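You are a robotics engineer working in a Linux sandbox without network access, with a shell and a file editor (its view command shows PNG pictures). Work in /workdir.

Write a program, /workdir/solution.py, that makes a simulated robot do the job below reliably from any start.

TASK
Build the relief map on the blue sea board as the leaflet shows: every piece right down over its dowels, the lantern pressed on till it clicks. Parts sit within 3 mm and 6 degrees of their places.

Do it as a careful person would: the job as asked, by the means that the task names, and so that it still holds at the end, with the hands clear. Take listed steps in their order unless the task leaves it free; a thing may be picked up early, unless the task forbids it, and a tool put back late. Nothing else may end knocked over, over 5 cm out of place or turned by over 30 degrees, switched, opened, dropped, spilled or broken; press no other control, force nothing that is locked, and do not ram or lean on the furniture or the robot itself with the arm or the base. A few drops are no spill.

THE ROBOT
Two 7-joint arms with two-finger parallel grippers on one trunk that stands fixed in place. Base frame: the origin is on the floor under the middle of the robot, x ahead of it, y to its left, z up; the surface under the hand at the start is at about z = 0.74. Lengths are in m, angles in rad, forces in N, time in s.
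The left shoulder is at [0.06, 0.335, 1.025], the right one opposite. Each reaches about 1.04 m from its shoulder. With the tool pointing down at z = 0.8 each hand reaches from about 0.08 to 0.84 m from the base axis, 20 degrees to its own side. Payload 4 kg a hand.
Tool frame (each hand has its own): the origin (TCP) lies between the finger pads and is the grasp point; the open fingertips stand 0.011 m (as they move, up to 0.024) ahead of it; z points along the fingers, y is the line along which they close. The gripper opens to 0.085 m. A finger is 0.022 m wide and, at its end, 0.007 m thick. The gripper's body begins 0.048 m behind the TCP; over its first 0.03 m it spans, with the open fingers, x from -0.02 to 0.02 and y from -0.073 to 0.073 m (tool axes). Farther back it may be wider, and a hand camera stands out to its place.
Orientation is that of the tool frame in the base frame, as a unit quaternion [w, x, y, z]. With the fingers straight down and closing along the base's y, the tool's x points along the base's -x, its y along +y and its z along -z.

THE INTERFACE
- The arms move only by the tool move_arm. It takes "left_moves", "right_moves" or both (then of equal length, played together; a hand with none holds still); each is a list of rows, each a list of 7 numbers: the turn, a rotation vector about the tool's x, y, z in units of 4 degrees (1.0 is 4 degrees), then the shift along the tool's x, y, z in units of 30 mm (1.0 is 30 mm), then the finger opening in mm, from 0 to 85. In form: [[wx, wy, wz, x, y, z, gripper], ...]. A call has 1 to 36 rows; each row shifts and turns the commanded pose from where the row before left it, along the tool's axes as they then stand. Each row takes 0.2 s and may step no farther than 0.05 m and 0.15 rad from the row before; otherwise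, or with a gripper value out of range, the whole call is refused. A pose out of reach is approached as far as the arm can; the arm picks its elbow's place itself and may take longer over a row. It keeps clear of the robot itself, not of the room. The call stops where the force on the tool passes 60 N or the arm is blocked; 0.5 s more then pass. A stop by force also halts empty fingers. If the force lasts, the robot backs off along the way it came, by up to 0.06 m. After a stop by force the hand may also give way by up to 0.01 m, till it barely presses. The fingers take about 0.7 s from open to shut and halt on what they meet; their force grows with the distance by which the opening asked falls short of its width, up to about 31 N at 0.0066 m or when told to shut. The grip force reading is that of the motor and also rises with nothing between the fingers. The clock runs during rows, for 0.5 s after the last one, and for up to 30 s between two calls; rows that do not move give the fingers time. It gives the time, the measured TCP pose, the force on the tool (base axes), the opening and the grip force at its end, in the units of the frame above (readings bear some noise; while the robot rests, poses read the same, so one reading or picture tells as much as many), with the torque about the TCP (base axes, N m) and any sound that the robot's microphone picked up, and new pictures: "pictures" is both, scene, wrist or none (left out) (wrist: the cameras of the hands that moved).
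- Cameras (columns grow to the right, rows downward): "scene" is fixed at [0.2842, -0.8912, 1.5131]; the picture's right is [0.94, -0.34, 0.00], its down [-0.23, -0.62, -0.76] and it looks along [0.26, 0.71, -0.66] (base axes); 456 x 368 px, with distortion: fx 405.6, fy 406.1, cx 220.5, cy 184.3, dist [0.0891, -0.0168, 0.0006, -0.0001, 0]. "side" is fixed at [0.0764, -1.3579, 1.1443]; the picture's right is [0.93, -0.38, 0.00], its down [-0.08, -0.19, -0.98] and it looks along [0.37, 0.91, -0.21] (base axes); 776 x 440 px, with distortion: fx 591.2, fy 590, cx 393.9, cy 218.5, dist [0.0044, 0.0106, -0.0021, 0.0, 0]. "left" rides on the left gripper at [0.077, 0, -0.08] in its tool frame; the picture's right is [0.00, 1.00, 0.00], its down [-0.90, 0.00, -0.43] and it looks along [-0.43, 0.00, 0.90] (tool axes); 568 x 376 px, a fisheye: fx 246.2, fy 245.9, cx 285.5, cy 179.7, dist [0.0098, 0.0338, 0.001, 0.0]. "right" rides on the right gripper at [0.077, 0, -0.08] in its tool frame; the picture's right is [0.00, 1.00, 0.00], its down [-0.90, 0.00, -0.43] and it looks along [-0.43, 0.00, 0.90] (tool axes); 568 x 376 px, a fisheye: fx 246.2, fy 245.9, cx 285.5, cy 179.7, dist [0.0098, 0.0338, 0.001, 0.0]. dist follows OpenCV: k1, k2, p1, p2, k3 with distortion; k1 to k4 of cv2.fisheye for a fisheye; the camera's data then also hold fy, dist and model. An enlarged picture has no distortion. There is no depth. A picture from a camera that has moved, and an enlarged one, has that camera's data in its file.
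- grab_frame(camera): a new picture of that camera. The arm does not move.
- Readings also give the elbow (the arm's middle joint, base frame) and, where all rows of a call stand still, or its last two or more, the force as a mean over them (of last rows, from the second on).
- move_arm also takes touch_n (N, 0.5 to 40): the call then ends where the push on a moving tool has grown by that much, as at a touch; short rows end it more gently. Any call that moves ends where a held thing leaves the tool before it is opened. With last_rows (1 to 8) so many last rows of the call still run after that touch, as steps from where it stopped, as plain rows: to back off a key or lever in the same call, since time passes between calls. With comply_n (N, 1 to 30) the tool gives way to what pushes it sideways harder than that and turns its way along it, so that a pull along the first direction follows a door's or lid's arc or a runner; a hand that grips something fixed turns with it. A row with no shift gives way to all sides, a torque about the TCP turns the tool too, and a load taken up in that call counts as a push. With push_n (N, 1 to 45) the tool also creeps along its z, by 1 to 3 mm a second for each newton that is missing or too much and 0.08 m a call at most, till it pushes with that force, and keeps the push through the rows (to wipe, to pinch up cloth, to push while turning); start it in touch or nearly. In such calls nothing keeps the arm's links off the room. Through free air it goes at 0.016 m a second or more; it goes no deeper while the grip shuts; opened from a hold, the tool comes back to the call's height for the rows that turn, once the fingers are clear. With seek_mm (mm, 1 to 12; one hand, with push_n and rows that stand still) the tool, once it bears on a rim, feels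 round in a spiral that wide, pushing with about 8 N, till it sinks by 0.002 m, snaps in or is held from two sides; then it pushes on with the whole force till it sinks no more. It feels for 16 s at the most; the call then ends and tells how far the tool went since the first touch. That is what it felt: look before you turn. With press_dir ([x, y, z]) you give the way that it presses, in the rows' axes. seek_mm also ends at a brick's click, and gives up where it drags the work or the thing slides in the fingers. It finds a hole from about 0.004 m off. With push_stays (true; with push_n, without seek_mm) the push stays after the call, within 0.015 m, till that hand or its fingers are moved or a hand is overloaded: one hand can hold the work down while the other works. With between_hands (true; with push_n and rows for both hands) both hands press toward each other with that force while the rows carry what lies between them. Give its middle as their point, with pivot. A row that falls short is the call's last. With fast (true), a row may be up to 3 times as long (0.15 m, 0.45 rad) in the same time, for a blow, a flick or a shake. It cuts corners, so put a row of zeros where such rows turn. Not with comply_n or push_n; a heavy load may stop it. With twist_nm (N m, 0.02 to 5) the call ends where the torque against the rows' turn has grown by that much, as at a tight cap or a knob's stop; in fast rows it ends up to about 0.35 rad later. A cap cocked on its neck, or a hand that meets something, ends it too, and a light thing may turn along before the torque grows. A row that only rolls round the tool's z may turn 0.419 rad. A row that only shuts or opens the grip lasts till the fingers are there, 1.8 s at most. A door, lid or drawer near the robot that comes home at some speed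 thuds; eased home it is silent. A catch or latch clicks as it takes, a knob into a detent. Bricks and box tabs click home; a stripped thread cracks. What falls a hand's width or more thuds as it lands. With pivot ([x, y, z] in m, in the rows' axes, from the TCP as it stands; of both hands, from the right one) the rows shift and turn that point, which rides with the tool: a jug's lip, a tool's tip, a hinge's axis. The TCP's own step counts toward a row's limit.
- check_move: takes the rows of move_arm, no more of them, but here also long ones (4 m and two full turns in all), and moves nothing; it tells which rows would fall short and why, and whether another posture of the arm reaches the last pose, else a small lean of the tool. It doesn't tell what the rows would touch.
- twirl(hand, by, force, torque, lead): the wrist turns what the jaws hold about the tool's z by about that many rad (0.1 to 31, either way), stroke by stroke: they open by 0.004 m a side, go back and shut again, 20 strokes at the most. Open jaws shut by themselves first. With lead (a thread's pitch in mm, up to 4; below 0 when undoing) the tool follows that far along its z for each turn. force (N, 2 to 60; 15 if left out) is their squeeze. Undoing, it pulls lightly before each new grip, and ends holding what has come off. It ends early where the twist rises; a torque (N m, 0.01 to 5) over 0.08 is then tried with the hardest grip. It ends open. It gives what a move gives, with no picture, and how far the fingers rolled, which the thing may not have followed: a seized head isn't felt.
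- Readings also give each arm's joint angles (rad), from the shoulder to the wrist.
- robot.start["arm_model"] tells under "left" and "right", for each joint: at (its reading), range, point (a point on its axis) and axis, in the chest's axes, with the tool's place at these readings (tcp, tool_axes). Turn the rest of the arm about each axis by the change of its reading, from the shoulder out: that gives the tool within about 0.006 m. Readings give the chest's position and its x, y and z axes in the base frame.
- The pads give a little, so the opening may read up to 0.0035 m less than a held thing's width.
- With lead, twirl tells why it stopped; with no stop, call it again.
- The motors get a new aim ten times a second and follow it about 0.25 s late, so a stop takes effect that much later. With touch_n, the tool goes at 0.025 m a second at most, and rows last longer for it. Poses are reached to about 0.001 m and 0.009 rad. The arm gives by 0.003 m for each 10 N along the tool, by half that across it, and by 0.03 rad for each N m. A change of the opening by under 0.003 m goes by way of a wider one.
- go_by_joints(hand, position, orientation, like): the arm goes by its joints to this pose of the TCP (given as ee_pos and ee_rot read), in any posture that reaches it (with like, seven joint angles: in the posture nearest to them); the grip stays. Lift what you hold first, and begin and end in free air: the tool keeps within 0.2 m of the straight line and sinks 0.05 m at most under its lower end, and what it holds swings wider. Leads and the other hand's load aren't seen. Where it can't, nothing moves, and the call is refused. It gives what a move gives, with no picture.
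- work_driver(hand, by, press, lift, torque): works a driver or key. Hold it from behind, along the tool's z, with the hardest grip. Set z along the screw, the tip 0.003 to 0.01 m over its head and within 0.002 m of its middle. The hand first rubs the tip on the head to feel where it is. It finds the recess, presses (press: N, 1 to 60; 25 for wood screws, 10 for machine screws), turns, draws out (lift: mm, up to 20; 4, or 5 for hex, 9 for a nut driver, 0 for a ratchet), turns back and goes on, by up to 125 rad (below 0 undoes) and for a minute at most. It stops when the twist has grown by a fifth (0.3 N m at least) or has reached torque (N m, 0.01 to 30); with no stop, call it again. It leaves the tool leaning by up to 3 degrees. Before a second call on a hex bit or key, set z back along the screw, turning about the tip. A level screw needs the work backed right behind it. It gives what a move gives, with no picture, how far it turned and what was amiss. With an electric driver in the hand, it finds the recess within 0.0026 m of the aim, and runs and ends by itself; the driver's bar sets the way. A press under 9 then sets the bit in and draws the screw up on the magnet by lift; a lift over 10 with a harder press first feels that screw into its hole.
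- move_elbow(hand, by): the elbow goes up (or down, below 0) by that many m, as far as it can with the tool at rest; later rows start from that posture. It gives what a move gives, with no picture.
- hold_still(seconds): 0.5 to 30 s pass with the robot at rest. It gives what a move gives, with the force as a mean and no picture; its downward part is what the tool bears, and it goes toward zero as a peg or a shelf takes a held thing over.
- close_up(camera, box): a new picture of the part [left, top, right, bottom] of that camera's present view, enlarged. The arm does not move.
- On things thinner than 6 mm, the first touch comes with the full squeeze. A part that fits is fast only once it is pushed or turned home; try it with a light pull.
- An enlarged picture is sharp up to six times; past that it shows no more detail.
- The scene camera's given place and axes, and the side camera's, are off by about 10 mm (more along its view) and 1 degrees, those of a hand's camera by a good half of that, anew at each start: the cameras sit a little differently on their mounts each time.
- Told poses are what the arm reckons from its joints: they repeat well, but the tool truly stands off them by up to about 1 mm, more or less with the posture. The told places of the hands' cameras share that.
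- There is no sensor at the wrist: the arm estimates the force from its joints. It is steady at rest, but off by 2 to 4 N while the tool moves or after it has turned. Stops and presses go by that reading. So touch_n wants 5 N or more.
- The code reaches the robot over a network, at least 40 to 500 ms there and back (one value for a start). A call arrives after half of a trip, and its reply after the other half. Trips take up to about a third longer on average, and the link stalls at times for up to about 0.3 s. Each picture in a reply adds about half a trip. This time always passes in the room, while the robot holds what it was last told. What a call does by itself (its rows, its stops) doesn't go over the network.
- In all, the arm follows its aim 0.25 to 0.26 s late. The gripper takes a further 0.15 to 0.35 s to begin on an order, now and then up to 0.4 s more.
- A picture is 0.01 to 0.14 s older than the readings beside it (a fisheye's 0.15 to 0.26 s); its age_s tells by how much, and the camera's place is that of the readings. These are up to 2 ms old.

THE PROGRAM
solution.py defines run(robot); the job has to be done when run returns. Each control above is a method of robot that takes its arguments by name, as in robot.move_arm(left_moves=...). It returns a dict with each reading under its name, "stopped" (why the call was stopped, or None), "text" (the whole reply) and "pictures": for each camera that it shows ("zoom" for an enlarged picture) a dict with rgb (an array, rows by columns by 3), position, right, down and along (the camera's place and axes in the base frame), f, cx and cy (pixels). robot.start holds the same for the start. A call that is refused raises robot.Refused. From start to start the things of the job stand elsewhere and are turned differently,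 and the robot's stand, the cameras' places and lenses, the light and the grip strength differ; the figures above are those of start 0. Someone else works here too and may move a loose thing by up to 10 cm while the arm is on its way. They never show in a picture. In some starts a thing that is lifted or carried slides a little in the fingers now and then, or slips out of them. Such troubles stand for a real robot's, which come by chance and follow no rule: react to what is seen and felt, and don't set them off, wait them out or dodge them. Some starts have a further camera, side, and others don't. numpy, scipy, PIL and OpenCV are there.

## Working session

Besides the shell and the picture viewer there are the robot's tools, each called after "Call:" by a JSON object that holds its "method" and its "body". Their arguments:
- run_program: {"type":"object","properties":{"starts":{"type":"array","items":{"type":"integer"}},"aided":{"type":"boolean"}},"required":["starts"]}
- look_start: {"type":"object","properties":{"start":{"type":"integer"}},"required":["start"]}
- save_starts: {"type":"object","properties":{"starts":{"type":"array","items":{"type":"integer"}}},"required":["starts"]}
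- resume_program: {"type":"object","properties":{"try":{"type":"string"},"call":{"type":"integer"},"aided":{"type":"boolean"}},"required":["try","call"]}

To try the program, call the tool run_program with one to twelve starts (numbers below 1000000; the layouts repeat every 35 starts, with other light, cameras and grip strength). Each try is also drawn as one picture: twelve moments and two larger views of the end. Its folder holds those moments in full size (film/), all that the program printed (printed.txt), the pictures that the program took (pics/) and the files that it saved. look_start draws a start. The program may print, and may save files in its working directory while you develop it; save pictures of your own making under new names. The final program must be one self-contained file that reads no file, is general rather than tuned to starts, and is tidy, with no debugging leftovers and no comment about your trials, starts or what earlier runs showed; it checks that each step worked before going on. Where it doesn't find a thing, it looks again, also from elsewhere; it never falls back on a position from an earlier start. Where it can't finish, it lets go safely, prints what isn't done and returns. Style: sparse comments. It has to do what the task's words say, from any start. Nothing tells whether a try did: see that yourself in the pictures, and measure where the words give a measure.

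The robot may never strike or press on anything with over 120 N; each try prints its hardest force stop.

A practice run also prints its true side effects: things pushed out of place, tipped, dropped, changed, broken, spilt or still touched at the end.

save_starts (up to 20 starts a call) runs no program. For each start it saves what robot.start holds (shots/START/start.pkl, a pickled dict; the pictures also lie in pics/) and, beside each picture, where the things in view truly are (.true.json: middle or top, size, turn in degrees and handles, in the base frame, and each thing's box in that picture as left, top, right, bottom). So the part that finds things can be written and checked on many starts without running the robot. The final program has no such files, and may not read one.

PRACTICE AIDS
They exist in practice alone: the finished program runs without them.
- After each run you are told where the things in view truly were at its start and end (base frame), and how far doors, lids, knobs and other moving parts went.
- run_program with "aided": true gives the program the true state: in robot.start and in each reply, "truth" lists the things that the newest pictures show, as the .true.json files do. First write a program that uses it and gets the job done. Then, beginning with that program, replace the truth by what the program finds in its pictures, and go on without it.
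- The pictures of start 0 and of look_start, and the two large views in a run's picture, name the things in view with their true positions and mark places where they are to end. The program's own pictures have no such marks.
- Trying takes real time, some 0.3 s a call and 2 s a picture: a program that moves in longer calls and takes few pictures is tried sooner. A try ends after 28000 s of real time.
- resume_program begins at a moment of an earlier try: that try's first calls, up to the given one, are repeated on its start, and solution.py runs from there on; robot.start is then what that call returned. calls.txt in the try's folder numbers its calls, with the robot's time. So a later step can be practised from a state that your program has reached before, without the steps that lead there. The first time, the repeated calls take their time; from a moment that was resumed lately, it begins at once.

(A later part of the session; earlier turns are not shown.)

```bash
cd /workdir; ls; ls dev dev/src; cat dev/src/a_head.py; cat dev/src/b_solids.py
```

```text
dev
pics
runs
shots
solution.py
start0
v
dev:
ba.py
ba0.npy
ba0.py
ba_zoom.npy
base.py
board6.pkl
col.py
eng.py
grip.py
leaf.py
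mont.py
outl.pkl
outl.py
outl2.py
ov.py
ov2.py
parts0.pkl
prof.py
rect.py
src

dev/src:
a_head.py
b_solids.py
"""Builds the relief map of the leaflet on the sea board with the two hand cameras."""
import itertools
from dataclasses import dataclass

import cv2
import numpy as np
from numpy.linalg import inv, norm
from scipy.interpolate import CubicSpline
from scipy.spatial.transform import Rotation

MM = 0.001
DEG = np.pi / 180
UP = np.array([0.0, 0.0, 1.0])
HANDS = ("left", "right")
SIDE = {"left": 1, "right": -1}


class Setback(Exception):
    """A step did not work out and may be tried again."""


# ---------------------------------------------------------------- poses

def frame(origin=(0, 0, 0), axes=np.eye(3)):
    pose = np.eye(4)
    pose[:3, :3], pose[:3, 3] = axes, origin
    return pose


def twist(x):
    return frame(x[:3], Rotation.from_rotvec(x[3:6]).as_matrix())


def untwist(pose):
    return np.r_[pose[:3, 3], Rotation.from_matrix(pose[:3, :3]).as_rotvec()]


def level(origin, yaw=0.0):
    return twist(np.r_[origin, 0, 0, yaw])


def shifted(pose, shift):
    return frame(shift) @ pose


def apply(pose, points):
    return points @ pose[:3, :3].T + pose[:3, 3]


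def yaw_of(pose):
    return np.arctan2(pose[1, 0], pose[0, 0])


def tilt_of(pose):
    return np.arccos(np.clip(pose[2, 2], -1, 1))


def wrap(angle):
    return (angle + np.pi) % (2 * np.pi) - np.pi


def unit(v):
    return v / (norm(v, axis=-1, keepdims=True) + 1e-12)


def grid(*axes):
    return np.stack(np.meshgrid(*axes, indexing="ij"), -1).reshape(-1, len(axes))


def spread(low, high, step):
    return np.linspace(low, high, int(np.ceil((high - low) / step - 1e-9)) + 1)


# ---------------------------------------------------------------- solids
# A solid's edges(eye) gives points, tangents, outward directions and which of them show as edges.

def circle(angles):
    return np.stack([np.cos(angles), np.sin(angles), 0 * angles], -1)


def stack(groups):
    return tuple(np.concatenate(column) for column in zip(*groups))


class Lathe:
    """A turned solid. The profile lists (radius, height) in mm from the foot up; lines are rims that show as creases."""

    def __init__(self, profile, at=(0, 0), lines=(), skip=()):
        self.r, self.z = np.array(profile, float).T * MM
        self.at = np.r_[at, 0] * MM
        self.lines, self.skip = list(lines), list(skip)
        self.low = self.at + [-self.r.max(), -self.r.max(), self.z[0]]
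        self.high = self.at + [self.r.max(), self.r.max(), self.z[-1]]

    def contains(self, points):
        q = points - self.at
        return np.hypot(q[..., 0], q[..., 1]) < np.interp(q[..., 2], self.z, self.r, left=0, right=0)

    def skin(self):
        heights = np.unique(np.r_[self.z, spread(self.z[0], self.z[-1], 5 * MM)])
        rings = np.interp(heights, self.z, self.r)[:, None, None] * circle(np.arange(12) * np.pi / 6)
        return (rings + heights[:, None, None] * UP).reshape(-1, 3) + self.at

    def edges(self, eye):
        eye = eye - self.at
        away, toward = np.hypot(*eye[:2]) + 1e-9, np.arctan2(eye[1], eye[0])
        r, z = np.r_[0, self.r, 0], np.r_[self.z[0], self.z, self.z[-1]]
        dr, dz = np.diff(r), np.diff(z)
        bias = dz * r[:-1] + dr * (eye[2] - z[:-1])
        groups = []
        for k in range(len(self.r)):
            angles = spread(0, 2 * np.pi, 0.26 if self.r[k] > 5 * MM else 0.45)[:-1]
            below, above = (dz[j] * away * np.cos(angles) > bias[j] for j in (k, k + 1))
            shows = (below | above) if k in self.lines else (below != above)
            out = circle(toward + angles)
            groups.append((self.r[k] * out + self.z[k] * UP, np.cross(UP, out), out, shows & (k not in self.skip)))
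        for k in np.flatnonzero(dz > 2.2 * MM):
            cosine = bias[k] / (dz[k] * away)
            count = int(dz[k] / (2.2 * MM) + 0.01)
            along = (np.arange(count)[:, None] + 0.5) / count
            for side in (-1, 1):
                out = circle(np.full(count, toward + side * np.arccos(np.clip(cosine, -1, 1))))
                step = dr[k] * out + dz[k] * UP
                groups.append((r[k] * out + z[k] * UP + along * step, unit(step), out, np.full(count, abs(cosine) < 0.95)))
        points, *rest = stack(groups)
        return (points + self.at, *rest)


class Slab:
    """A plate with an anticlockwise outline and holes (x, diameter) on its x axis, in mm, set in place by pose."""

    def __init__(self, outline, bottom, top, holes=(), pose=np.eye(4), marks=(), foot=True):
        self.outline = np.array(outline, float) * MM
        self.bottom, self.top, self.pose, self.foot = bottom * MM, top * MM, pose, foot
        self.holes = np.array(holes, float).reshape(-1, 2) * [MM, MM / 2]
        ring = np.roll(self.outline, -self.outline[:, 0].argmin(), 0)
        turn = ring[:, 0].argmax()
        self.lower, self.upper = ring[:turn + 1].T, np.r_[ring[turn:], ring[:1]][::-1].T
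        self.rim = self.sample(self.outline)
        self.prints = [self.sample(np.array(mark) * MM) for mark in marks]
        for x, radius in self.holes:
            out = circle(np.arange(20) * np.pi / 10)
            self.prints.append(([x, 0, 0] + radius * out, np.cross(out, UP)))
        self.low, self.high = self.skin().min(0), self.skin().max(0)

    @staticmethod
    def sample(outline):
        ring = np.c_[np.r_[outline, outline[:1]], np.zeros(len(outline) + 1)]
        length = np.r_[0, np.cumsum(norm(np.diff(ring, axis=0), axis=1))]
        stations = spread(0, length[-1], np.clip(length[-1] / 150, 2.5 * MM, 6 * MM))[:-1] + 1.1 * MM
        points, ahead = (np.stack([np.interp(stations + d, length, c) for c in ring.T], 1) for d in (0, 1e-5))
        return points, unit(ahead - points)

    def span(self, x):
        return np.interp(x, *self.lower, left=0, right=0), np.interp(x, *self.upper, left=0, right=0)

    def contains(self, points):
        q = apply(inv(self.pose), points)
        low, high = self.span(q[..., 0])
        return (q[..., 1] > low) & (q[..., 1] < high) & (q[..., 2] > self.bottom) & (q[..., 2] < self.top)

    def skin(self):
        inner = grid(*(spread(a, b, 8 * MM) for a, b in zip(self.outline.min(0), self.outline.max(0))), [self.top])
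        low, high = self.span(inner[:, 0])
        rims = [self.rim[0] + z * UP for z in (self.bottom, self.top)]
        return apply(self.pose, np.concatenate(rims + [inner[(inner[:, 1] > low) & (inner[:, 1] < high)]]))

    def edges(self, eye):
        eye = apply(inv(self.pose), eye)
        near, far = (self.top, self.bottom) if eye[2] > self.bottom else (self.bottom, self.top)
        groups = [(p + near * UP, t, np.cross(t, UP), np.ones(len(p), bool)) for p, t in [self.rim] + self.prints]
        points, tangents = self.rim[0] + far * UP, self.rim[1]
        out = np.cross(tangents, UP)
        groups.append((points, tangents, out, ((unit(eye - points) * out).sum(1) > 0.15) & self.foot))
        points, tangents, out, shows = stack(groups)
        return apply(self.pose, points), tangents @ self.pose[:3, :3].T, out @ self.pose[:3, :3].T, shows


class Body:
    """Solids that move as one. Those listed as hiding only block the view."""

    def __init__(self, solids, hiding=()):
        self.solids, self.bulk = list(solids), list(solids) + list(hiding)
        self.skin = np.concatenate([s.skin() for s in self.bulk])
        self.low, self.high = self.skin.min(0), self.skin.max(0)
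        self.middle = (self.low + self.high) / 2
        self.radius = norm(self.skin - self.middle, axis=1).max()

    def contains(self, points):
        inside = np.zeros(points.shape[:-1], bool)
        within = ((points > self.low) & (points < self.high)).all(-1)
        q = points[within]
        hit = np.zeros(len(q), bool)
        for s in self.bulk:
            near = ((q > s.low) & (q < s.high)).all(-1)
            if near.any():
                hit[near] |= s.contains(q[near])
        inside[within] = hit
        return inside

    def edges(self, eye):
        return stack([s.edges(eye) for s in self.solids])


def box(x, y, z):
    return Slab([(x[0], y[0]), (x[1], y[0]), (x[1], y[1]), (x[0], y[1])], *z)


def mirrored(half):
    return list(half) + [(x, -y) for x, y in half[::-1] if y]


def shore(length, width, radii):
    """The outline whose radii, in percent of an ellipse's, are given at even steps round it."""
    radii = np.array(radii.split(), float) / 100
    curve = CubicSpline(np.linspace(0, 2 * np.pi, len(radii) + 1), np.r_[radii, radii[0]], bc_type="periodic")
    angles = np.linspace(0, 2 * np.pi, 240, endpoint=False)
    return curve(angles)[:, None] * circle(angles)[:, :2] * [length / 2, width / 2]


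UPRIGHT = twist([0, 0, 0, np.pi / 2, 0, 0])
```

```bash
cd /workdir; cat dev/eng.py; cat dev/base.py; cat dev/mont.py; cat dev/outl.py | head -60; cat solution.py | tail -70
```

```text
import numpy as np, cv2, pickle
from scipy.spatial.transform import Rotation as Rot

def frame(p=(0, 0, 0), R=None):
    T = np.eye(4); T[:3, 3] = p
    if R is not None: T[:3, :3] = R
    return T
def twist(x): return frame(x[:3], Rot.from_rotvec(x[3:6]).as_matrix())
def flat(x, y, z, yaw): return twist([x, y, z, 0, 0, yaw])
def apply(T, P): return P @ T[:3, :3].T + T[:3, 3]
inv = np.linalg.inv

class View:
    def __init__(s, pic):
        s.pic = pic; s.img = pic['rgb'].astype(np.float32)
        s.told = frame(pic['position'], Rot.from_matrix(np.stack([pic['right'], pic['down'], pic['along']], 1)).as_matrix())
        s.T = s.told
    def pix(s, C):
        c = s.pic; x, y, z = C[..., 0], C[..., 1], C[..., 2]
        if c.get('model') == 'fisheye':
            r = np.hypot(x, y) + 1e-12; th = np.arctan2(r, z)
            g = th * np.polyval(np.r_[c['dist'][::-1], 1], th * th) / r
        else:
            g = 1 / np.maximum(z, 1e-6)
        return np.stack([c['cx'] + c['f'] * x * g, c['cy'] + c.get('fy', c['f']) * y * g], -1)
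    def project(s, P): return s.pix(apply(inv(s.T), P))
    def sample(s, uv):
        uv = uv.astype(np.float32)
        return cv2.remap(s.img, uv[..., 0], uv[..., 1], cv2.INTER_LINEAR)

def search(view, uv, n, reach, w=None):
    st = np.arange(-reach - 1.5, reach + 1.6, 0.5)
    t = n[:, ::-1] * [1, -1]
    prof = sum(view.sample(uv[:, None] + st[None, :, None] * n[:, None] + k * t[:, None]) for k in (-0.8, 0, 0.8)) / 3
    g = (prof[:, :-4] + prof[:, 1:-3] - prof[:, 3:-1] - prof[:, 4:]) / 3
    st = st[2:-2]
    sc = np.linalg.norm(g, axis=2) if w is None else np.einsum('nsc,nc->ns', g, np.broadcast_to(w, (len(uv), 3)))
    pk = (sc[:, 1:-1] >= sc[:, :-2]) & (sc[:, 1:-1] > sc[:, 2:])
    rank = pk * sc[:, 1:-1] * np.exp(-0.5 * (st[1:-1] / reach) ** 2)
    i = rank.argmax(1) + 1; k = np.arange(len(uv))
    a, b, c = sc[k, i - 1], sc[k, i], sc[k, i + 1]
    off = st[i] + 0.25 * (a - c) / np.minimum(a - 2 * b + c, -1e-6)
    return off, np.where(rank.max(1) > 0, b, 0)

def gauss_newton(fun, x, sig, x0=None, scale=0.5, its=4):
    x = np.array(x, float); x0 = x.copy() if x0 is None else x0; sig = np.broadcast_to(sig, x.shape)
    for _ in range(its):
        r = fun(x)
        J = np.stack([(fun(x + 1e-6 * e) - r) / 1e-6 for e in np.eye(len(x))], 1)
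        w = 1 / (1 + (r / scale) ** 2) / 0.5 ** 2
        H = J.T @ (J * w[:, None]) + np.diag(sig ** -2.0)
        x -= np.linalg.solve(H, J.T @ (w * r) + (x - x0) / sig ** 2)
    return x, fun(x), np.linalg.inv(H)
import numpy as np, cv2, pickle
from scipy.spatial.transform import Rotation as Rot

def quatR(q): return Rot.from_quat([q[1], q[2], q[3], q[0]]).as_matrix()
def down(yaw=0.0, pitch=0.0):
    return Rot.from_euler('z', yaw).as_matrix() @ Rot.from_euler('y', -pitch).as_matrix() @ np.diag([-1.0, 1, -1])

class Arm:
    def __init__(s, robot):
        s.robot = robot; s.last = robot.start
        s.grip = {'left': 85, 'right': 85}
    def pose(s, h):
        return np.array(s.last[h + '_ee_pos']), quatR(s.last[h + '_ee_rot'])
    def rows(s, h, p1, R1, grip=None, step=0.045, n=None):
        p0, R0 = s.pose(h)
        g = s.grip[h] if grip is None else grip
        rv = Rot.from_matrix(R0.T @ R1).as_rotvec()
        n = n or max(1, int(np.ceil(max(np.linalg.norm(p1 - p0) / step, np.linalg.norm(rv) / 0.14))))
        out = []; R = R0
        for i in range(n):
            d = R.T @ (np.array(p1) - p0) / n
            out.append(list(rv / n / np.radians(4)) + list(d / 0.03) + [g])
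            R = R @ Rot.from_rotvec(rv / n).as_matrix()
        s.grip[h] = g
        return [[float(x) for x in r] for r in out]
    def go(s, h, p, R, grip=None, step=0.045, n=None, **kw):
        p = np.array(p, float)
        s.last = s.robot.move_arm(**{h + '_moves': s.rows(h, p, R, grip, step, n)}, **kw)
        q, Q = s.pose(h)
        print(h, 'err mm', np.round((q - p) * 1000, 1), 'deg', np.round(np.degrees(Rot.from_matrix(Q @ R.T).as_rotvec()), 2), s.last['stopped'], 't', s.last['t'])
        return s.last

def project(cam, P):
    d = np.atleast_2d(P) - cam['position']
    x, y, z = d @ cam['right'], d @ cam['down'], d @ cam['along']
    if cam.get('model') == 'fisheye':
        r = np.hypot(x, y) + 1e-12; th = np.arctan2(r, z); k = cam['dist']
        s = th * (1 + k[0] * th**2 + k[1] * th**4 + k[2] * th**6 + k[3] * th**8) / r
        x, y = x * s, y * s
    else:
        x, y = x / z, y / z
        if cam.get('model') == 'radial':
            k = cam['dist']; r2 = x * x + y * y; s = 1 + k[0] * r2 + k[1] * r2**2 + k[4] * r2**3
            x, y = x * s + 2 * k[2] * x * y + k[3] * (r2 + 2 * x * x), y * s + k[2] * (r2 + 2 * y * y) + 2 * k[3] * x * y
    return np.stack([cam['cx'] + cam['f'] * x, cam['cy'] + cam.get('fy', cam['f']) * y], -1)

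def zoom_at(robot, cam, name, P, half):
    u, v = project(cam, P)[0]
    return robot.close_up(camera=name, box=[int(max(0, u - half)), int(max(0, v - half)), int(min(567, u + half)), int(min(375, v + half))])['pictures']['zoom']

class Arm2(Arm):
    def __init__(s, robot):
        Arm.__init__(s, robot); s.cmd = {h: Arm.pose(s, h) for h in ('left', 'right')}
    def meas(s, h): return Arm.pose(s, h)
    def pose(s, h): return s.cmd[h]
    def go(s, h, p, R, grip=None, step=0.045, n=None, hold=0, **kw):
        p = np.array(p, float)
        rows = s.rows(h, p, R, grip, step, n)
        rows += [[0, 0, 0, 0, 0, 0, s.grip[h]]] * hold
        s.last = s.robot.move_arm(**{h + '_moves': rows}, **kw)
        s.cmd[h] = (p, R)
        if s.last['stopped']: s.cmd[h] = s.meas(h)
        return s.last
    def err(s, h):
        q, Q = s.meas(h); p, R = s.cmd[h]
        return np.r_[(q - p) * 1000, np.degrees(Rot.from_matrix(Q @ R.T).as_rotvec())]
import pickle,cv2,numpy as np
def mont(ims, cols, size=None, out='/workdir/v/a.png', labels=None):
    o=[]
    for i,im in enumerate(ims):
        if size: im=cv2.resize(im,size,interpolation=cv2.INTER_AREA if im.shape[1]>size[0] else cv2.INTER_CUBIC)
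        im=np.ascontiguousarray(im[...,::-1]) if im.ndim==3 else cv2.cvtColor(im,cv2.COLOR_GRAY2BGR)
        if labels: cv2.putText(im,str(labels[i]),(3,14),0,0.45,(0,255,255),1)
        o.append(im)
    while len(o)%cols: o.append(o[0]*0)
    cv2.imwrite(out,np.vstack([np.hstack(o[i:i+cols]) for i in range(0,len(o),cols)]))
from eng import *
from mont import *
from scipy.optimize import least_squares
np.set_printoptions(precision=2,suppress=True,linewidth=200)
L=pickle.load(open('parts0.pkl','rb')); x=np.load('ba0.npy')
def view(i,key='zoom'):
    v=View(L[i][key]); h=int(L[i]['h']=='right'); v.T=v.told@twist(x[4+6*h:10+6*h]); return v
TR={'long beach':(.644,.208,177,252,57),'middle beach':(.585,.438,63,132,55),'short beach':(.373,-.355,88,112,54),'long grass':(.795,.468,179,164,49),'short grass':(.641,-.338,-136,83,44),'rock':(.864,-.283,156,59,35),'long hill':(.727,.314,-14,108,41),'short hill':(.681,-.536,134,64,34),'snow':(.446,.334,121,78,34),'bridge':(.69,-.235,-31,110,20)}
if __name__=='__main__':
    ims=[];lab=[]
    for i,e in enumerate(L[:34]):
        if e['tag'] not in TR: continue
        t=TR[e['tag']]; T=flat(t[0],t[1],0.752,np.radians(t[2]))
        U,W=np.meshgrid(np.arange(-270,270)*.0005,-np.arange(-65,65)*.0005)
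        v=view(i); ims.append(v.sample(v.project(apply(T,np.stack([U,W,U*0],-1)))).astype(np.uint8)); lab.append(i)
    mont(ims,3,labels=lab)
    d = np.atleast_2d(P) - cam['position']
    x, y, z = d @ cam['right'], d @ cam['down'], d @ cam['along']
    if cam.get('model') == 'fisheye':
        r = np.hypot(x, y) + 1e-12; th = np.arctan2(r, z); k = cam['dist']
        s = th * (1 + k[0] * th**2 + k[1] * th**4 + k[2] * th**6 + k[3] * th**8) / r
        x, y = x * s, y * s
    else:
        x, y = x / z, y / z
        if cam.get('model') == 'radial':
            k = cam['dist']; r2 = x * x + y * y; s = 1 + k[0] * r2 + k[1] * r2**2 + k[4] * r2**3
            x, y = x * s + 2 * k[2] * x * y + k[3] * (r2 + 2 * x * x), y * s + k[2] * (r2 + 2 * y * y) + 2 * k[3] * x * y
    return np.stack([cam['cx'] + cam['f'] * x, cam['cy'] + cam.get('fy', cam['f']) * y], -1)

def zoom_at(robot, cam, name, P, half):
    u, v = project(cam, P)[0]
    return robot.close_up(camera=name, box=[int(max(0, u - half)), int(max(0, v - half)), int(min(567, u + half)), int(min(375, v + half))])['pictures']['zoom']

class Arm2(Arm):
    def __init__(s, robot):
        Arm.__init__(s, robot); s.cmd = {h: Arm.pose(s, h) for h in ('left', 'right')}
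    def meas(s, h): return Arm.pose(s, h)
    def pose(s, h): return s.cmd[h]
    def go(s, h, p, R, grip=None, step=0.045, n=None, hold=0, **kw):
        p = np.array(p, float)
        rows = s.rows(h, p, R, grip, step, n)
        rows += [[0, 0, 0, 0, 0, 0, s.grip[h]]] * hold
        s.last = s.robot.move_arm(**{h + '_moves': rows}, **kw)
        s.cmd[h] = (p, R)
        if s.last['stopped']: s.cmd[h] = s.meas(h)
        return s.last
    def err(s, h):
        q, Q = s.meas(h); p, R = s.cmd[h]
        return np.r_[(q - p) * 1000, np.degrees(Rot.from_matrix(Q @ R.T).as_rotvec())]

def run(robot):
    A = Arm2(robot)
    log = []
    def view(h, tag, T, yaw, pitch, height, back, half):
        R = down(np.radians(yaw), np.radians(pitch))
        fw = np.array([np.cos(np.radians(yaw)), np.sin(np.radians(yaw)), 0])
        c = np.array(T) - back * fw + [0, 0, height]
        A.go(h, c - R @ np.array([0.077, 0, -0.08]), R, hold=2)
        cam = robot.grab_frame(camera=h)['pictures'][h]
        log.append(dict(h=h, tag=tag, T=T, cam=cam, zoom=zoom_at(robot, cam, h, T, half), p=A.last[h + '_ee_pos'], q=A.last[h + '_ee_rot']))
    B = [0.615, -0.04, 0.76]
    A.go('right', [0.40, -0.45, 1.05], down())
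    for h, sg in (('left', 1), ('right', -1)):
        for yaw, pitch, ht, back in [(0, 0, .26, .08), (0, 15, .24, .17), (90 * sg, -30, .24, -.03), (180 * sg, -30, .22, -.03), (90 * sg, -10, .26, 0)]:
            view(h, 'board', B, yaw, pitch, ht, back, 125)
        if h == 'left':
            parts = [('long beach', .644, .208, 0, 120), ('long beach', .70, .208, 0, 70), ('long beach', .58, .208, 0, 70), ('middle beach', .585, .438, 0, 85), ('long grass', .795, .468, .08, 90), ('long hill', .727, .314, .03, 75), ('snow', .446, .334, 0, 60)]
        else:
            parts = [('short beach', .373, -.355, 0, 75), ('short grass', .641, -.338, 0, 60), ('rock', .864, -.283, .14, 45), ('short hill', .681, -.536, .03, 50), ('bridge', .69, -.235, .03, 70)]
        A.go(h, [0.55, 0.3 * sg, 0.95], down())
        for n, x, y, back, half in parts:
            view(h, n, [x, y, .752], 0, 5 if back else 0, .2, back + .03, half)
        A.go(h, [0.55, 0.3 * sg, 0.95], down(np.pi * sg, -0.5))
        for n, x, y, back, half in parts:
            view(h, n, [x, y, .752], 180 * sg, -40 if back else -25, .2, -0.03 - back * .3, half)
        A.go(h, [0.45, 0.3 * sg, 1.0], down(np.pi / 2 * sg))
        A.go(h, [0.40, 0.45 * sg, 1.0], down())
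    h = 'right'
    small = [('tree', .536, -.257, .762), ('lighthouse', .37, -.136, .768), ('tower', .754, -.416, .761), ('lantern', .697, -.425, .75), ('boat', .855, -.455, .755), ('bridge', .69, -.235, .75), ('dowel', .589, -.08, .78)]
    for n, x, y, z in small:
        view(h, n, [x, y, z], 0, 30, .135, .2, 50 if n in ('boat', 'bridge') else 40)
    for n, x, y, z in small:
        view(h, n, [x, y, z], -60, 0 if x < .72 else 15, .17, .1 if x < .8 else .2, 55 if n in ('boat', 'bridge') else 40)
    for n, x, y, z in small:
        view(h, n, [x, y, z], -180, -35 if x > .6 else -15, .19, -.02, 55 if n in ('boat', 'bridge') else 40)
    pickle.dump(log, open('log.pkl', 'wb'))
```

View /workdir/start0/pics/000_scene.png

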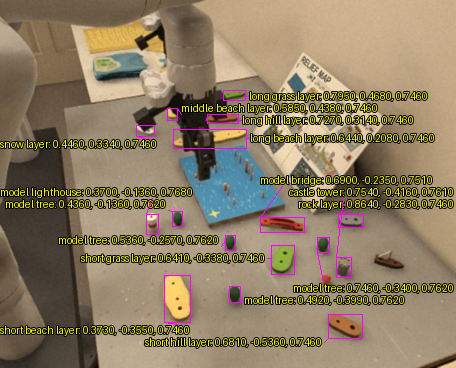

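```bash
cd /workdir; cat dev/ba.py; cat dev/ba0.py; cat shots/0/pics/*scene.true.json | head -c 1500; ls runs; ls runs/008*
```

```text
from eng import *
from mont import *
import sys
np.set_printoptions(precision=2,suppress=True,linewidth=200)
L=pickle.load(open('board6.pkl','rb'))
E=[e for i,e in enumerate(L) if i%17<12]
key=sys.argv[1]
V=[View(e[key]) for e in E]; hand=[int(e['h']=='right') for e in E]
D=np.array([[-101.6,62,22,3],[-63,62,34,3],[-13,62,44,4.5],[25,62,58,3],[106,62,22,3],[-115.7,-24,22,3],[-70,-24,32,4.5],[-41.6,-24,46,3],[40.6,-24,20,4.5],[65,-24,34,3],[106,-24,22,3],[-40.6,-86,10,4.5],[-8,-86,10,3]])/1000
# params: board pose 4, cal 12, geometry: D 52, size 2, star 4, chamfer 2 ; per view 6
x=np.r_[0.61,0.157,0.756,-np.pi/2,np.zeros(12),D.ravel(),0.15,0.11,0.121,-0.084,0.018,0.004,0.001,0.001,np.zeros(6*len(V))]
G0=16; NV=G0+52+8
def cloud(x,spec):
    D=x[G0:G0+52].reshape(13,4); a,b,sx,sy,sr,si,cr,cz=x[G0+52:NV]
    kind,i,p,q=spec.T; i=i.astype(int); P=np.zeros((len(spec),3))
    m=kind==0; P[m]=np.c_[a*p[m],b*q[m],0*p[m]]
    m=kind==1; d=D[i[m]]; P[m]=np.c_[d[:,0]+d[:,3]*np.cos(p[m]),d[:,1]+d[:,3]*np.sin(p[m]),(d[:,2]-cz)*q[m]]
    m=kind==2; d=D[i[m]]; P[m]=np.c_[d[:,0]+(d[:,3]-cr)*np.cos(p[m]),d[:,1]+(d[:,3]-cr)*np.sin(p[m]),d[:,2]]
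    m=kind==3; an=i[m]*np.pi/2; bn=an+p[m]*np.pi/4; P[m]=np.c_[sx+sr*np.cos(an)*q[m]+si*np.cos(bn)*(1-q[m]),sy+sr*np.sin(an)*q[m]+si*np.sin(bn)*(1-q[m]),0*an]
    return apply(flat(*x[:4]),P)
def pose(x,k): return V[k].told@twist(x[4+6*hand[k]:10+6*hand[k]])@twist(x[NV+6*k:NV+6*k+6])
def specs(x,k):
    c=apply(inv(flat(*x[:4])),pose(x,k)[:3,3]); D=x[G0:G0+52].reshape(13,4); S=[];S2=[];W=[]
    wb=np.array([-1,0.1,1])/1.4
    for t in np.linspace(-.97,.97,30):
        for (p,q,dp,dq) in ((t,-1,1,0),(1,t,0,1),(-t,1,-1,0),(-1,-t,0,-1)):
            S.append((0,0,p,q));S2.append((0,0,p+dp*.01,q+dq*.01));W.append(wb)
    for i in range(4):
        for q in (.2,.4,.6):
            S.append((3,i,-1,q));S2.append((3,i,-1,q+.01));W.append(-wb)
            S.append((3,i,1,q));S2.append((3,i,1,q-.01));W.append(-wb)
    for i,d in enumerate(D):
        v=c[:2]-d[:2]; a0=np.arctan2(v[1],v[0]); dist=np.linalg.norm(v); el=np.arctan2(c[2]-d[2],dist)
        if dist>0.02:
            da=np.arccos(d[3]/dist)
            for q in np.linspace(.3,.95,6):
                S.append((1,i,a0+da,q));S2.append((1,i,a0+da,q+.01));W.append(-wb)
                S.append((1,i,a0-da,q));S2.append((1,i,a0-da,q-.01));W.append(-wb)
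        for t in np.linspace(-1.2,1.2,7):
            a=a0+np.pi+t
            kd=2 if np.cos(t)/np.tan(el)>1.3 else 1 if np.cos(t)/np.tan(el)<0.7 else 0
            if kd: S.append((kd,i,a,1));S2.append((kd,i,a+.01,1));W.append(-wb)
    return np.array(S),np.array(S2),np.array(W)
def measure(x,reach,only=None):
    M=[]
    for k,v in enumerate(V):
        v.T=pose(x,k); S,S2,W=specs(x,k)
        if only is not None: m=np.isin(S[:,0],only); S,S2,W=S[m],S2[m],W[m]
        uv=v.project(cloud(x,S)); t=v.project(cloud(x,S2))-uv; t/=np.linalg.norm(t,axis=1)[:,None]
        n=np.c_[-t[:,1],t[:,0]]
        off,st=search(v,uv,n,reach,W); h,w=v.img.shape[:2]
        out=v.sample((uv+n*(off[:,None]+3))[None])[0]; ins=v.sample((uv+n*(off[:,None]-2))[None])[0]
        ok=(st>(6 if key=='zoom' else 4))&(uv>5).all(1)&(uv<[w-5,h-5]).all(1)
        ok&=~((S[:,0]==0)&(out.max(1)<45))&~((S[:,0]>0)&(ins[:,0]<ins[:,2]))
        M.append((S[ok],n[ok],uv[ok]+n[ok]*off[ok,None]))
    return M
def resk(x,M,k):
    S,n,uv=M[k]; return ((V[k].pix(apply(inv(pose(x,k)),cloud(x,S)))-uv)*n).sum(1)
def solve(x,M,sig,scale,its=3):
    for _ in range(its):
        H=np.diag(sig**-2.); g=(x-X0)/sig**2
        for k in range(len(V)):
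            idx=np.r_[0:NV,NV+6*k:NV+6*k+6]; r=resk(x,M,k); I=np.eye(len(x))
            J=np.stack([(resk(x+1e-6*I[i],M,k)-r)/1e-6 for i in idx],1); w=1/(1+(r/scale)**2)/.3**2
            H[np.ix_(idx,idx)]+=J.T@(J*w[:,None]); g[idx]+=J.T@(w*r)
        x=x-np.linalg.solve(H,g)
    return x
X0=x.copy()
def sigs(geo,view): return np.r_[[1,1,1,1],[.01]*3,[.02]*3,[.01]*3,[.02]*3,[geo]*60,([view]*3+[view*2]*3)*len(V)]
if key=='cam': x=np.load('ba_zoom.npy')
else:
    for reach in (30,20,10): x=solve(x,measure(x,reach,[0]),sigs(1e-5,1e-4),reach/4)
for reach in (8,6,4,3,2,2) if key=='zoom' else (3,2,2):
    M=measure(x,reach); x=solve(x,M,sigs(3e-3,5e-4),max(reach/6,.3),2)
    r=np.concatenate([resk(x,M,k) for k in range(len(V))]); print(reach,len(r),np.median(abs(r)))
np.save('ba_%s.npy'%key,x)
print('board',x[:3]*1000,np.degrees(x[3])); print('cal',x[4:16].reshape(2,6)*1000); print(x[G0:G0+52].reshape(13,4)*1000); print(x[G0+52:NV]*1000)
pv=x[NV:].reshape(-1,6)*1000; print('view rms',pv[:12].std(0),pv[12:].std(0))
ims=[]
for k in (1,5,16):
    im=cv2.resize(V[k].pic['rgb'],None,fx=2,fy=2,interpolation=cv2.INTER_CUBIC); V[k].T=pose(x,k)
    for p in V[k].project(cloud(x,M[k][0])): cv2.circle(im,tuple(int(a) for a in (p*2+.5)*16),12,(255,0,0),-1,cv2.LINE_AA,4)
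    ims.append(im[100:800,300:900])
mont(ims,3)
from eng import *
from mont import *
import sys
np.set_printoptions(precision=2,suppress=True,linewidth=200)
L=pickle.load(open('parts0.pkl','rb'))
E=[e for e in L if e['tag']=='board']
key=sys.argv[1]
V=[View(e[key]) for e in E]; hand=[int(e['h']=='right') for e in E]
D=np.array([[-101.6,62,22,3],[-63,62,34,3],[-13,62,44,4.5],[25,62,58,3],[106,62,22,3],[-115.7,-24,22,3],[-70,-24,32,4.5],[-41.6,-24,46,3],[40.6,-24,20,4.5],[65,-24,34,3],[106,-24,22,3],[-40.6,-86,10,4.5],[-8,-86,10,3]])/1000
# params: board pose 4, cal 12, geometry: D 52, size 2, star 4, chamfer 2 ; per view 6
x=np.r_[0.61,0.157,0.756,-np.pi/2,np.zeros(12),D.ravel(),0.15,0.11,0.121,-0.084,0.018,0.004,0.001,0.001,np.zeros(6*len(V))]
G0=16; NV=G0+52+8
def cloud(x,spec):
    D=x[G0:G0+52].reshape(13,4); a,b,sx,sy,sr,si,cr,cz=x[G0+52:NV]
    kind,i,p,q=spec.T; i=i.astype(int); P=np.zeros((len(spec),3))
    m=kind==0; P[m]=np.c_[a*p[m],b*q[m],0*p[m]]
    m=kind==1; d=D[i[m]]; P[m]=np.c_[d[:,0]+d[:,3]*np.cos(p[m]),d[:,1]+d[:,3]*np.sin(p[m]),(d[:,2]-cz)*q[m]]
    m=kind==2; d=D[i[m]]; P[m]=np.c_[d[:,0]+(d[:,3]-cr)*np.cos(p[m]),d[:,1]+(d[:,3]-cr)*np.sin(p[m]),d[:,2]]
    m=kind==3; an=i[m]*np.pi/2; bn=an+p[m]*np.pi/4; P[m]=np.c_[sx+sr*np.cos(an)*q[m]+si*np.cos(bn)*(1-q[m]),sy+sr*np.sin(an)*q[m]+si*np.sin(bn)*(1-q[m]),0*an]
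    return apply(flat(*x[:4]),P)
def pose(x,k): return V[k].told@twist(x[4+6*hand[k]:10+6*hand[k]])@twist(x[NV+6*k:NV+6*k+6])
def specs(x,k):
    c=apply(inv(flat(*x[:4])),pose(x,k)[:3,3]); D=x[G0:G0+52].reshape(13,4); S=[];S2=[];W=[]
    wb=np.array([-1,0.1,1])/1.4
    for t in np.linspace(-.97,.97,30):
        for (p,q,dp,dq) in ((t,-1,1,0),(1,t,0,1),(-t,1,-1,0),(-1,-t,0,-1)):
            S.append((0,0,p,q));S2.append((0,0,p+dp*.01,q+dq*.01));W.append(wb)
    for i in range(4):
        for q in (.2,.4,.6):
            S.append((3,i,-1,q));S2.append((3,i,-1,q+.01));W.append(-wb)
            S.append((3,i,1,q));S2.append((3,i,1,q-.01));W.append(-wb)
    for i,d in enumerate(D):
        v=c[:2]-d[:2]; a0=np.arctan2(v[1],v[0]); dist=np.linalg.norm(v); el=np.arctan2(c[2]-d[2],dist)
        if dist>0.02:
            da=np.arccos(d[3]/dist)
            for q in np.linspace(.3,.95,6):
                S.append((1,i,a0+da,q));S2.append((1,i,a0+da,q+.01));W.append(-wb)
                S.append((1,i,a0-da,q));S2.append((1,i,a0-da,q-.01));W.append(-wb)
        for t in np.linspace(-1.2,1.2,7):
            a=a0+np.pi+t
            kd=2 if np.cos(t)/np.tan(el)>1.3 else 1 if np.cos(t)/np.tan(el)<0.7 else 0
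            if kd: S.append((kd,i,a,1));S2.append((kd,i,a+.01,1));W.append(-wb)
    return np.array(S),np.array(S2),np.array(W)
def measure(x,reach,only=None):
    M=[]
    for k,v in enumerate(V):
        v.T=pose(x,k); S,S2,W=specs(x,k)
        if only is not None: m=np.isin(S[:,0],only); S,S2,W=S[m],S2[m],W[m]
        uv=v.project(cloud(x,S)); t=v.project(cloud(x,S2))-uv; t/=np.linalg.norm(t,axis=1)[:,None]
        n=np.c_[-t[:,1],t[:,0]]
        off,st=search(v,uv,n,reach,W); h,w=v.img.shape[:2]
        out=v.sample((uv+n*(off[:,None]+3))[None])[0]; ins=v.sample((uv+n*(off[:,None]-2))[None])[0]
        ok=(st>(6 if key=='zoom' else 4))&(uv>5).all(1)&(uv<[w-5,h-5]).all(1)
        ok&=~((S[:,0]==0)&(out.max(1)<45))&~((S[:,0]>0)&(ins[:,0]<ins[:,2]))
        M.append((S[ok],n[ok],uv[ok]+n[ok]*off[ok,None]))
    return M
def resk(x,M,k):
    S,n,uv=M[k]; return ((V[k].pix(apply(inv(pose(x,k)),cloud(x,S)))-uv)*n).sum(1)
def solve(x,M,sig,scale,its=3):
    for _ in range(its):
        H=np.diag(sig**-2.); g=(x-X0)/sig**2
        for k in range(len(V)):
            idx=np.r_[0:NV,NV+6*k:NV+6*k+6]; r=resk(x,M,k); I=np.eye(len(x))
            J=np.stack([(resk(x+1e-6*I[i],M,k)-r)/1e-6 for i in idx],1); w=1/(1+(r/scale)**2)/.3**2
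            H[np.ix_(idx,idx)]+=J.T@(J*w[:,None]); g[idx]+=J.T@(w*r)
        x=x-np.linalg.solve(H,g)
    return x
x[16:NV]=np.load('ba_zoom.npy')[16:NV]; x[:2]=[0.618,-0.04]; x[2]=.758
X0=x.copy()
def sigs(geo,view): return np.r_[[1,1,1,1],[.01]*3,[.02]*3,[.01]*3,[.02]*3,[geo]*60,([view]*3+[view*2]*3)*len(V)]
if key=='cam': x=np.load('ba_zoom.npy')
else:
    for reach in (30,20,10): x=solve(x,measure(x,reach,[0]),sigs(1e-5,1e-4),reach/4)
for reach in (8,6,4,3,2,2) if key=='zoom' else (3,2,2):
    M=measure(x,reach); x=solve(x,M,sigs(1e-5,5e-4),max(reach/6,.3),2)
    r=np.concatenate([resk(x,M,k) for k in range(len(V))]); print(reach,len(r),np.median(abs(r)))
np.save('ba0.npy',x)
print('board',x[:3]*1000,np.degrees(x[3])); print('cal',x[4:16].reshape(2,6)*1000); {"time_s": 0.0, "things": [{"name": "long beach layer", "centre": [0.644, 0.208, 0.746], "size": [0.252, 0.057, 0.012], "yaw": 177.0, "tilt": 0, "foot_top_z": [0.74, 0.752], "box": [173, 129, 246, 148]}, {"name": "middle beach layer", "centre": [0.585, 0.438, 0.746], "size": [0.132, 0.055, 0.012], "yaw": 63.0, "tilt": 0, "foot_top_z": [0.74, 0.752], "box": [167, 108, 177, 120]}, {"name": "short beach layer", "centre": [0.373, -0.355, 0.746], "size": [0.112, 0.054, 0.012], "yaw": 88.0, "tilt": 0, "foot_top_z": [0.74, 0.752], "box": [164, 275, 190, 322]}, {"name": "long grass layer", "centre": [0.795, 0.468, 0.746], "size": [0.164, 0.049, 0.012], "yaw": 179.0, "tilt": 0, "foot_top_z": [0.74, 0.752], "box": [223, 90, 245, 100]}, {"name": "short grass layer", "centre": [0.641, -0.338, 0.746], "size": [0.083, 0.044, 0.012], "yaw": -136.0, "tilt": 0, "foot_top_z": [0.74, 0.752], "box": [271, 245, 294, 274]}, {"name": "rock layer", "centre": [0.864, -0.283, 0.746], "size": [0.059, 0.035, 0.012], "yaw": 156.0, "tilt": 0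, "foot_top_z": [0.74, 0.752], "box": [338, 214, 363, 227]}, {"name": "long hill layer", "centre": [0.727, 0.314, 0.746], "size": [0.108, 0.041, 0.012], "yaw": -14.0, "tilt": 0, "foot_top_z": [0.74, 0.752], "box": [207, 114, 238, 123]}, {"name": "short hill layer", "centre": [0.681, -0.536, 0.746], "size": [0.064, 0.034, 0.012], "yaw": 134.0, "tilt": 0, "foot_top_z": [0.74, 0.752], "box": [328, 314, 362, 338]}, {"name": "snow layer", "centre": [0.446, 0.334, 0.746], "s003_start0
004_start0
005_start6
006_start6
007_start0
008_start0
calls.txt
film
film.png
log.pkl
pics
printed.txt
solution.py
```

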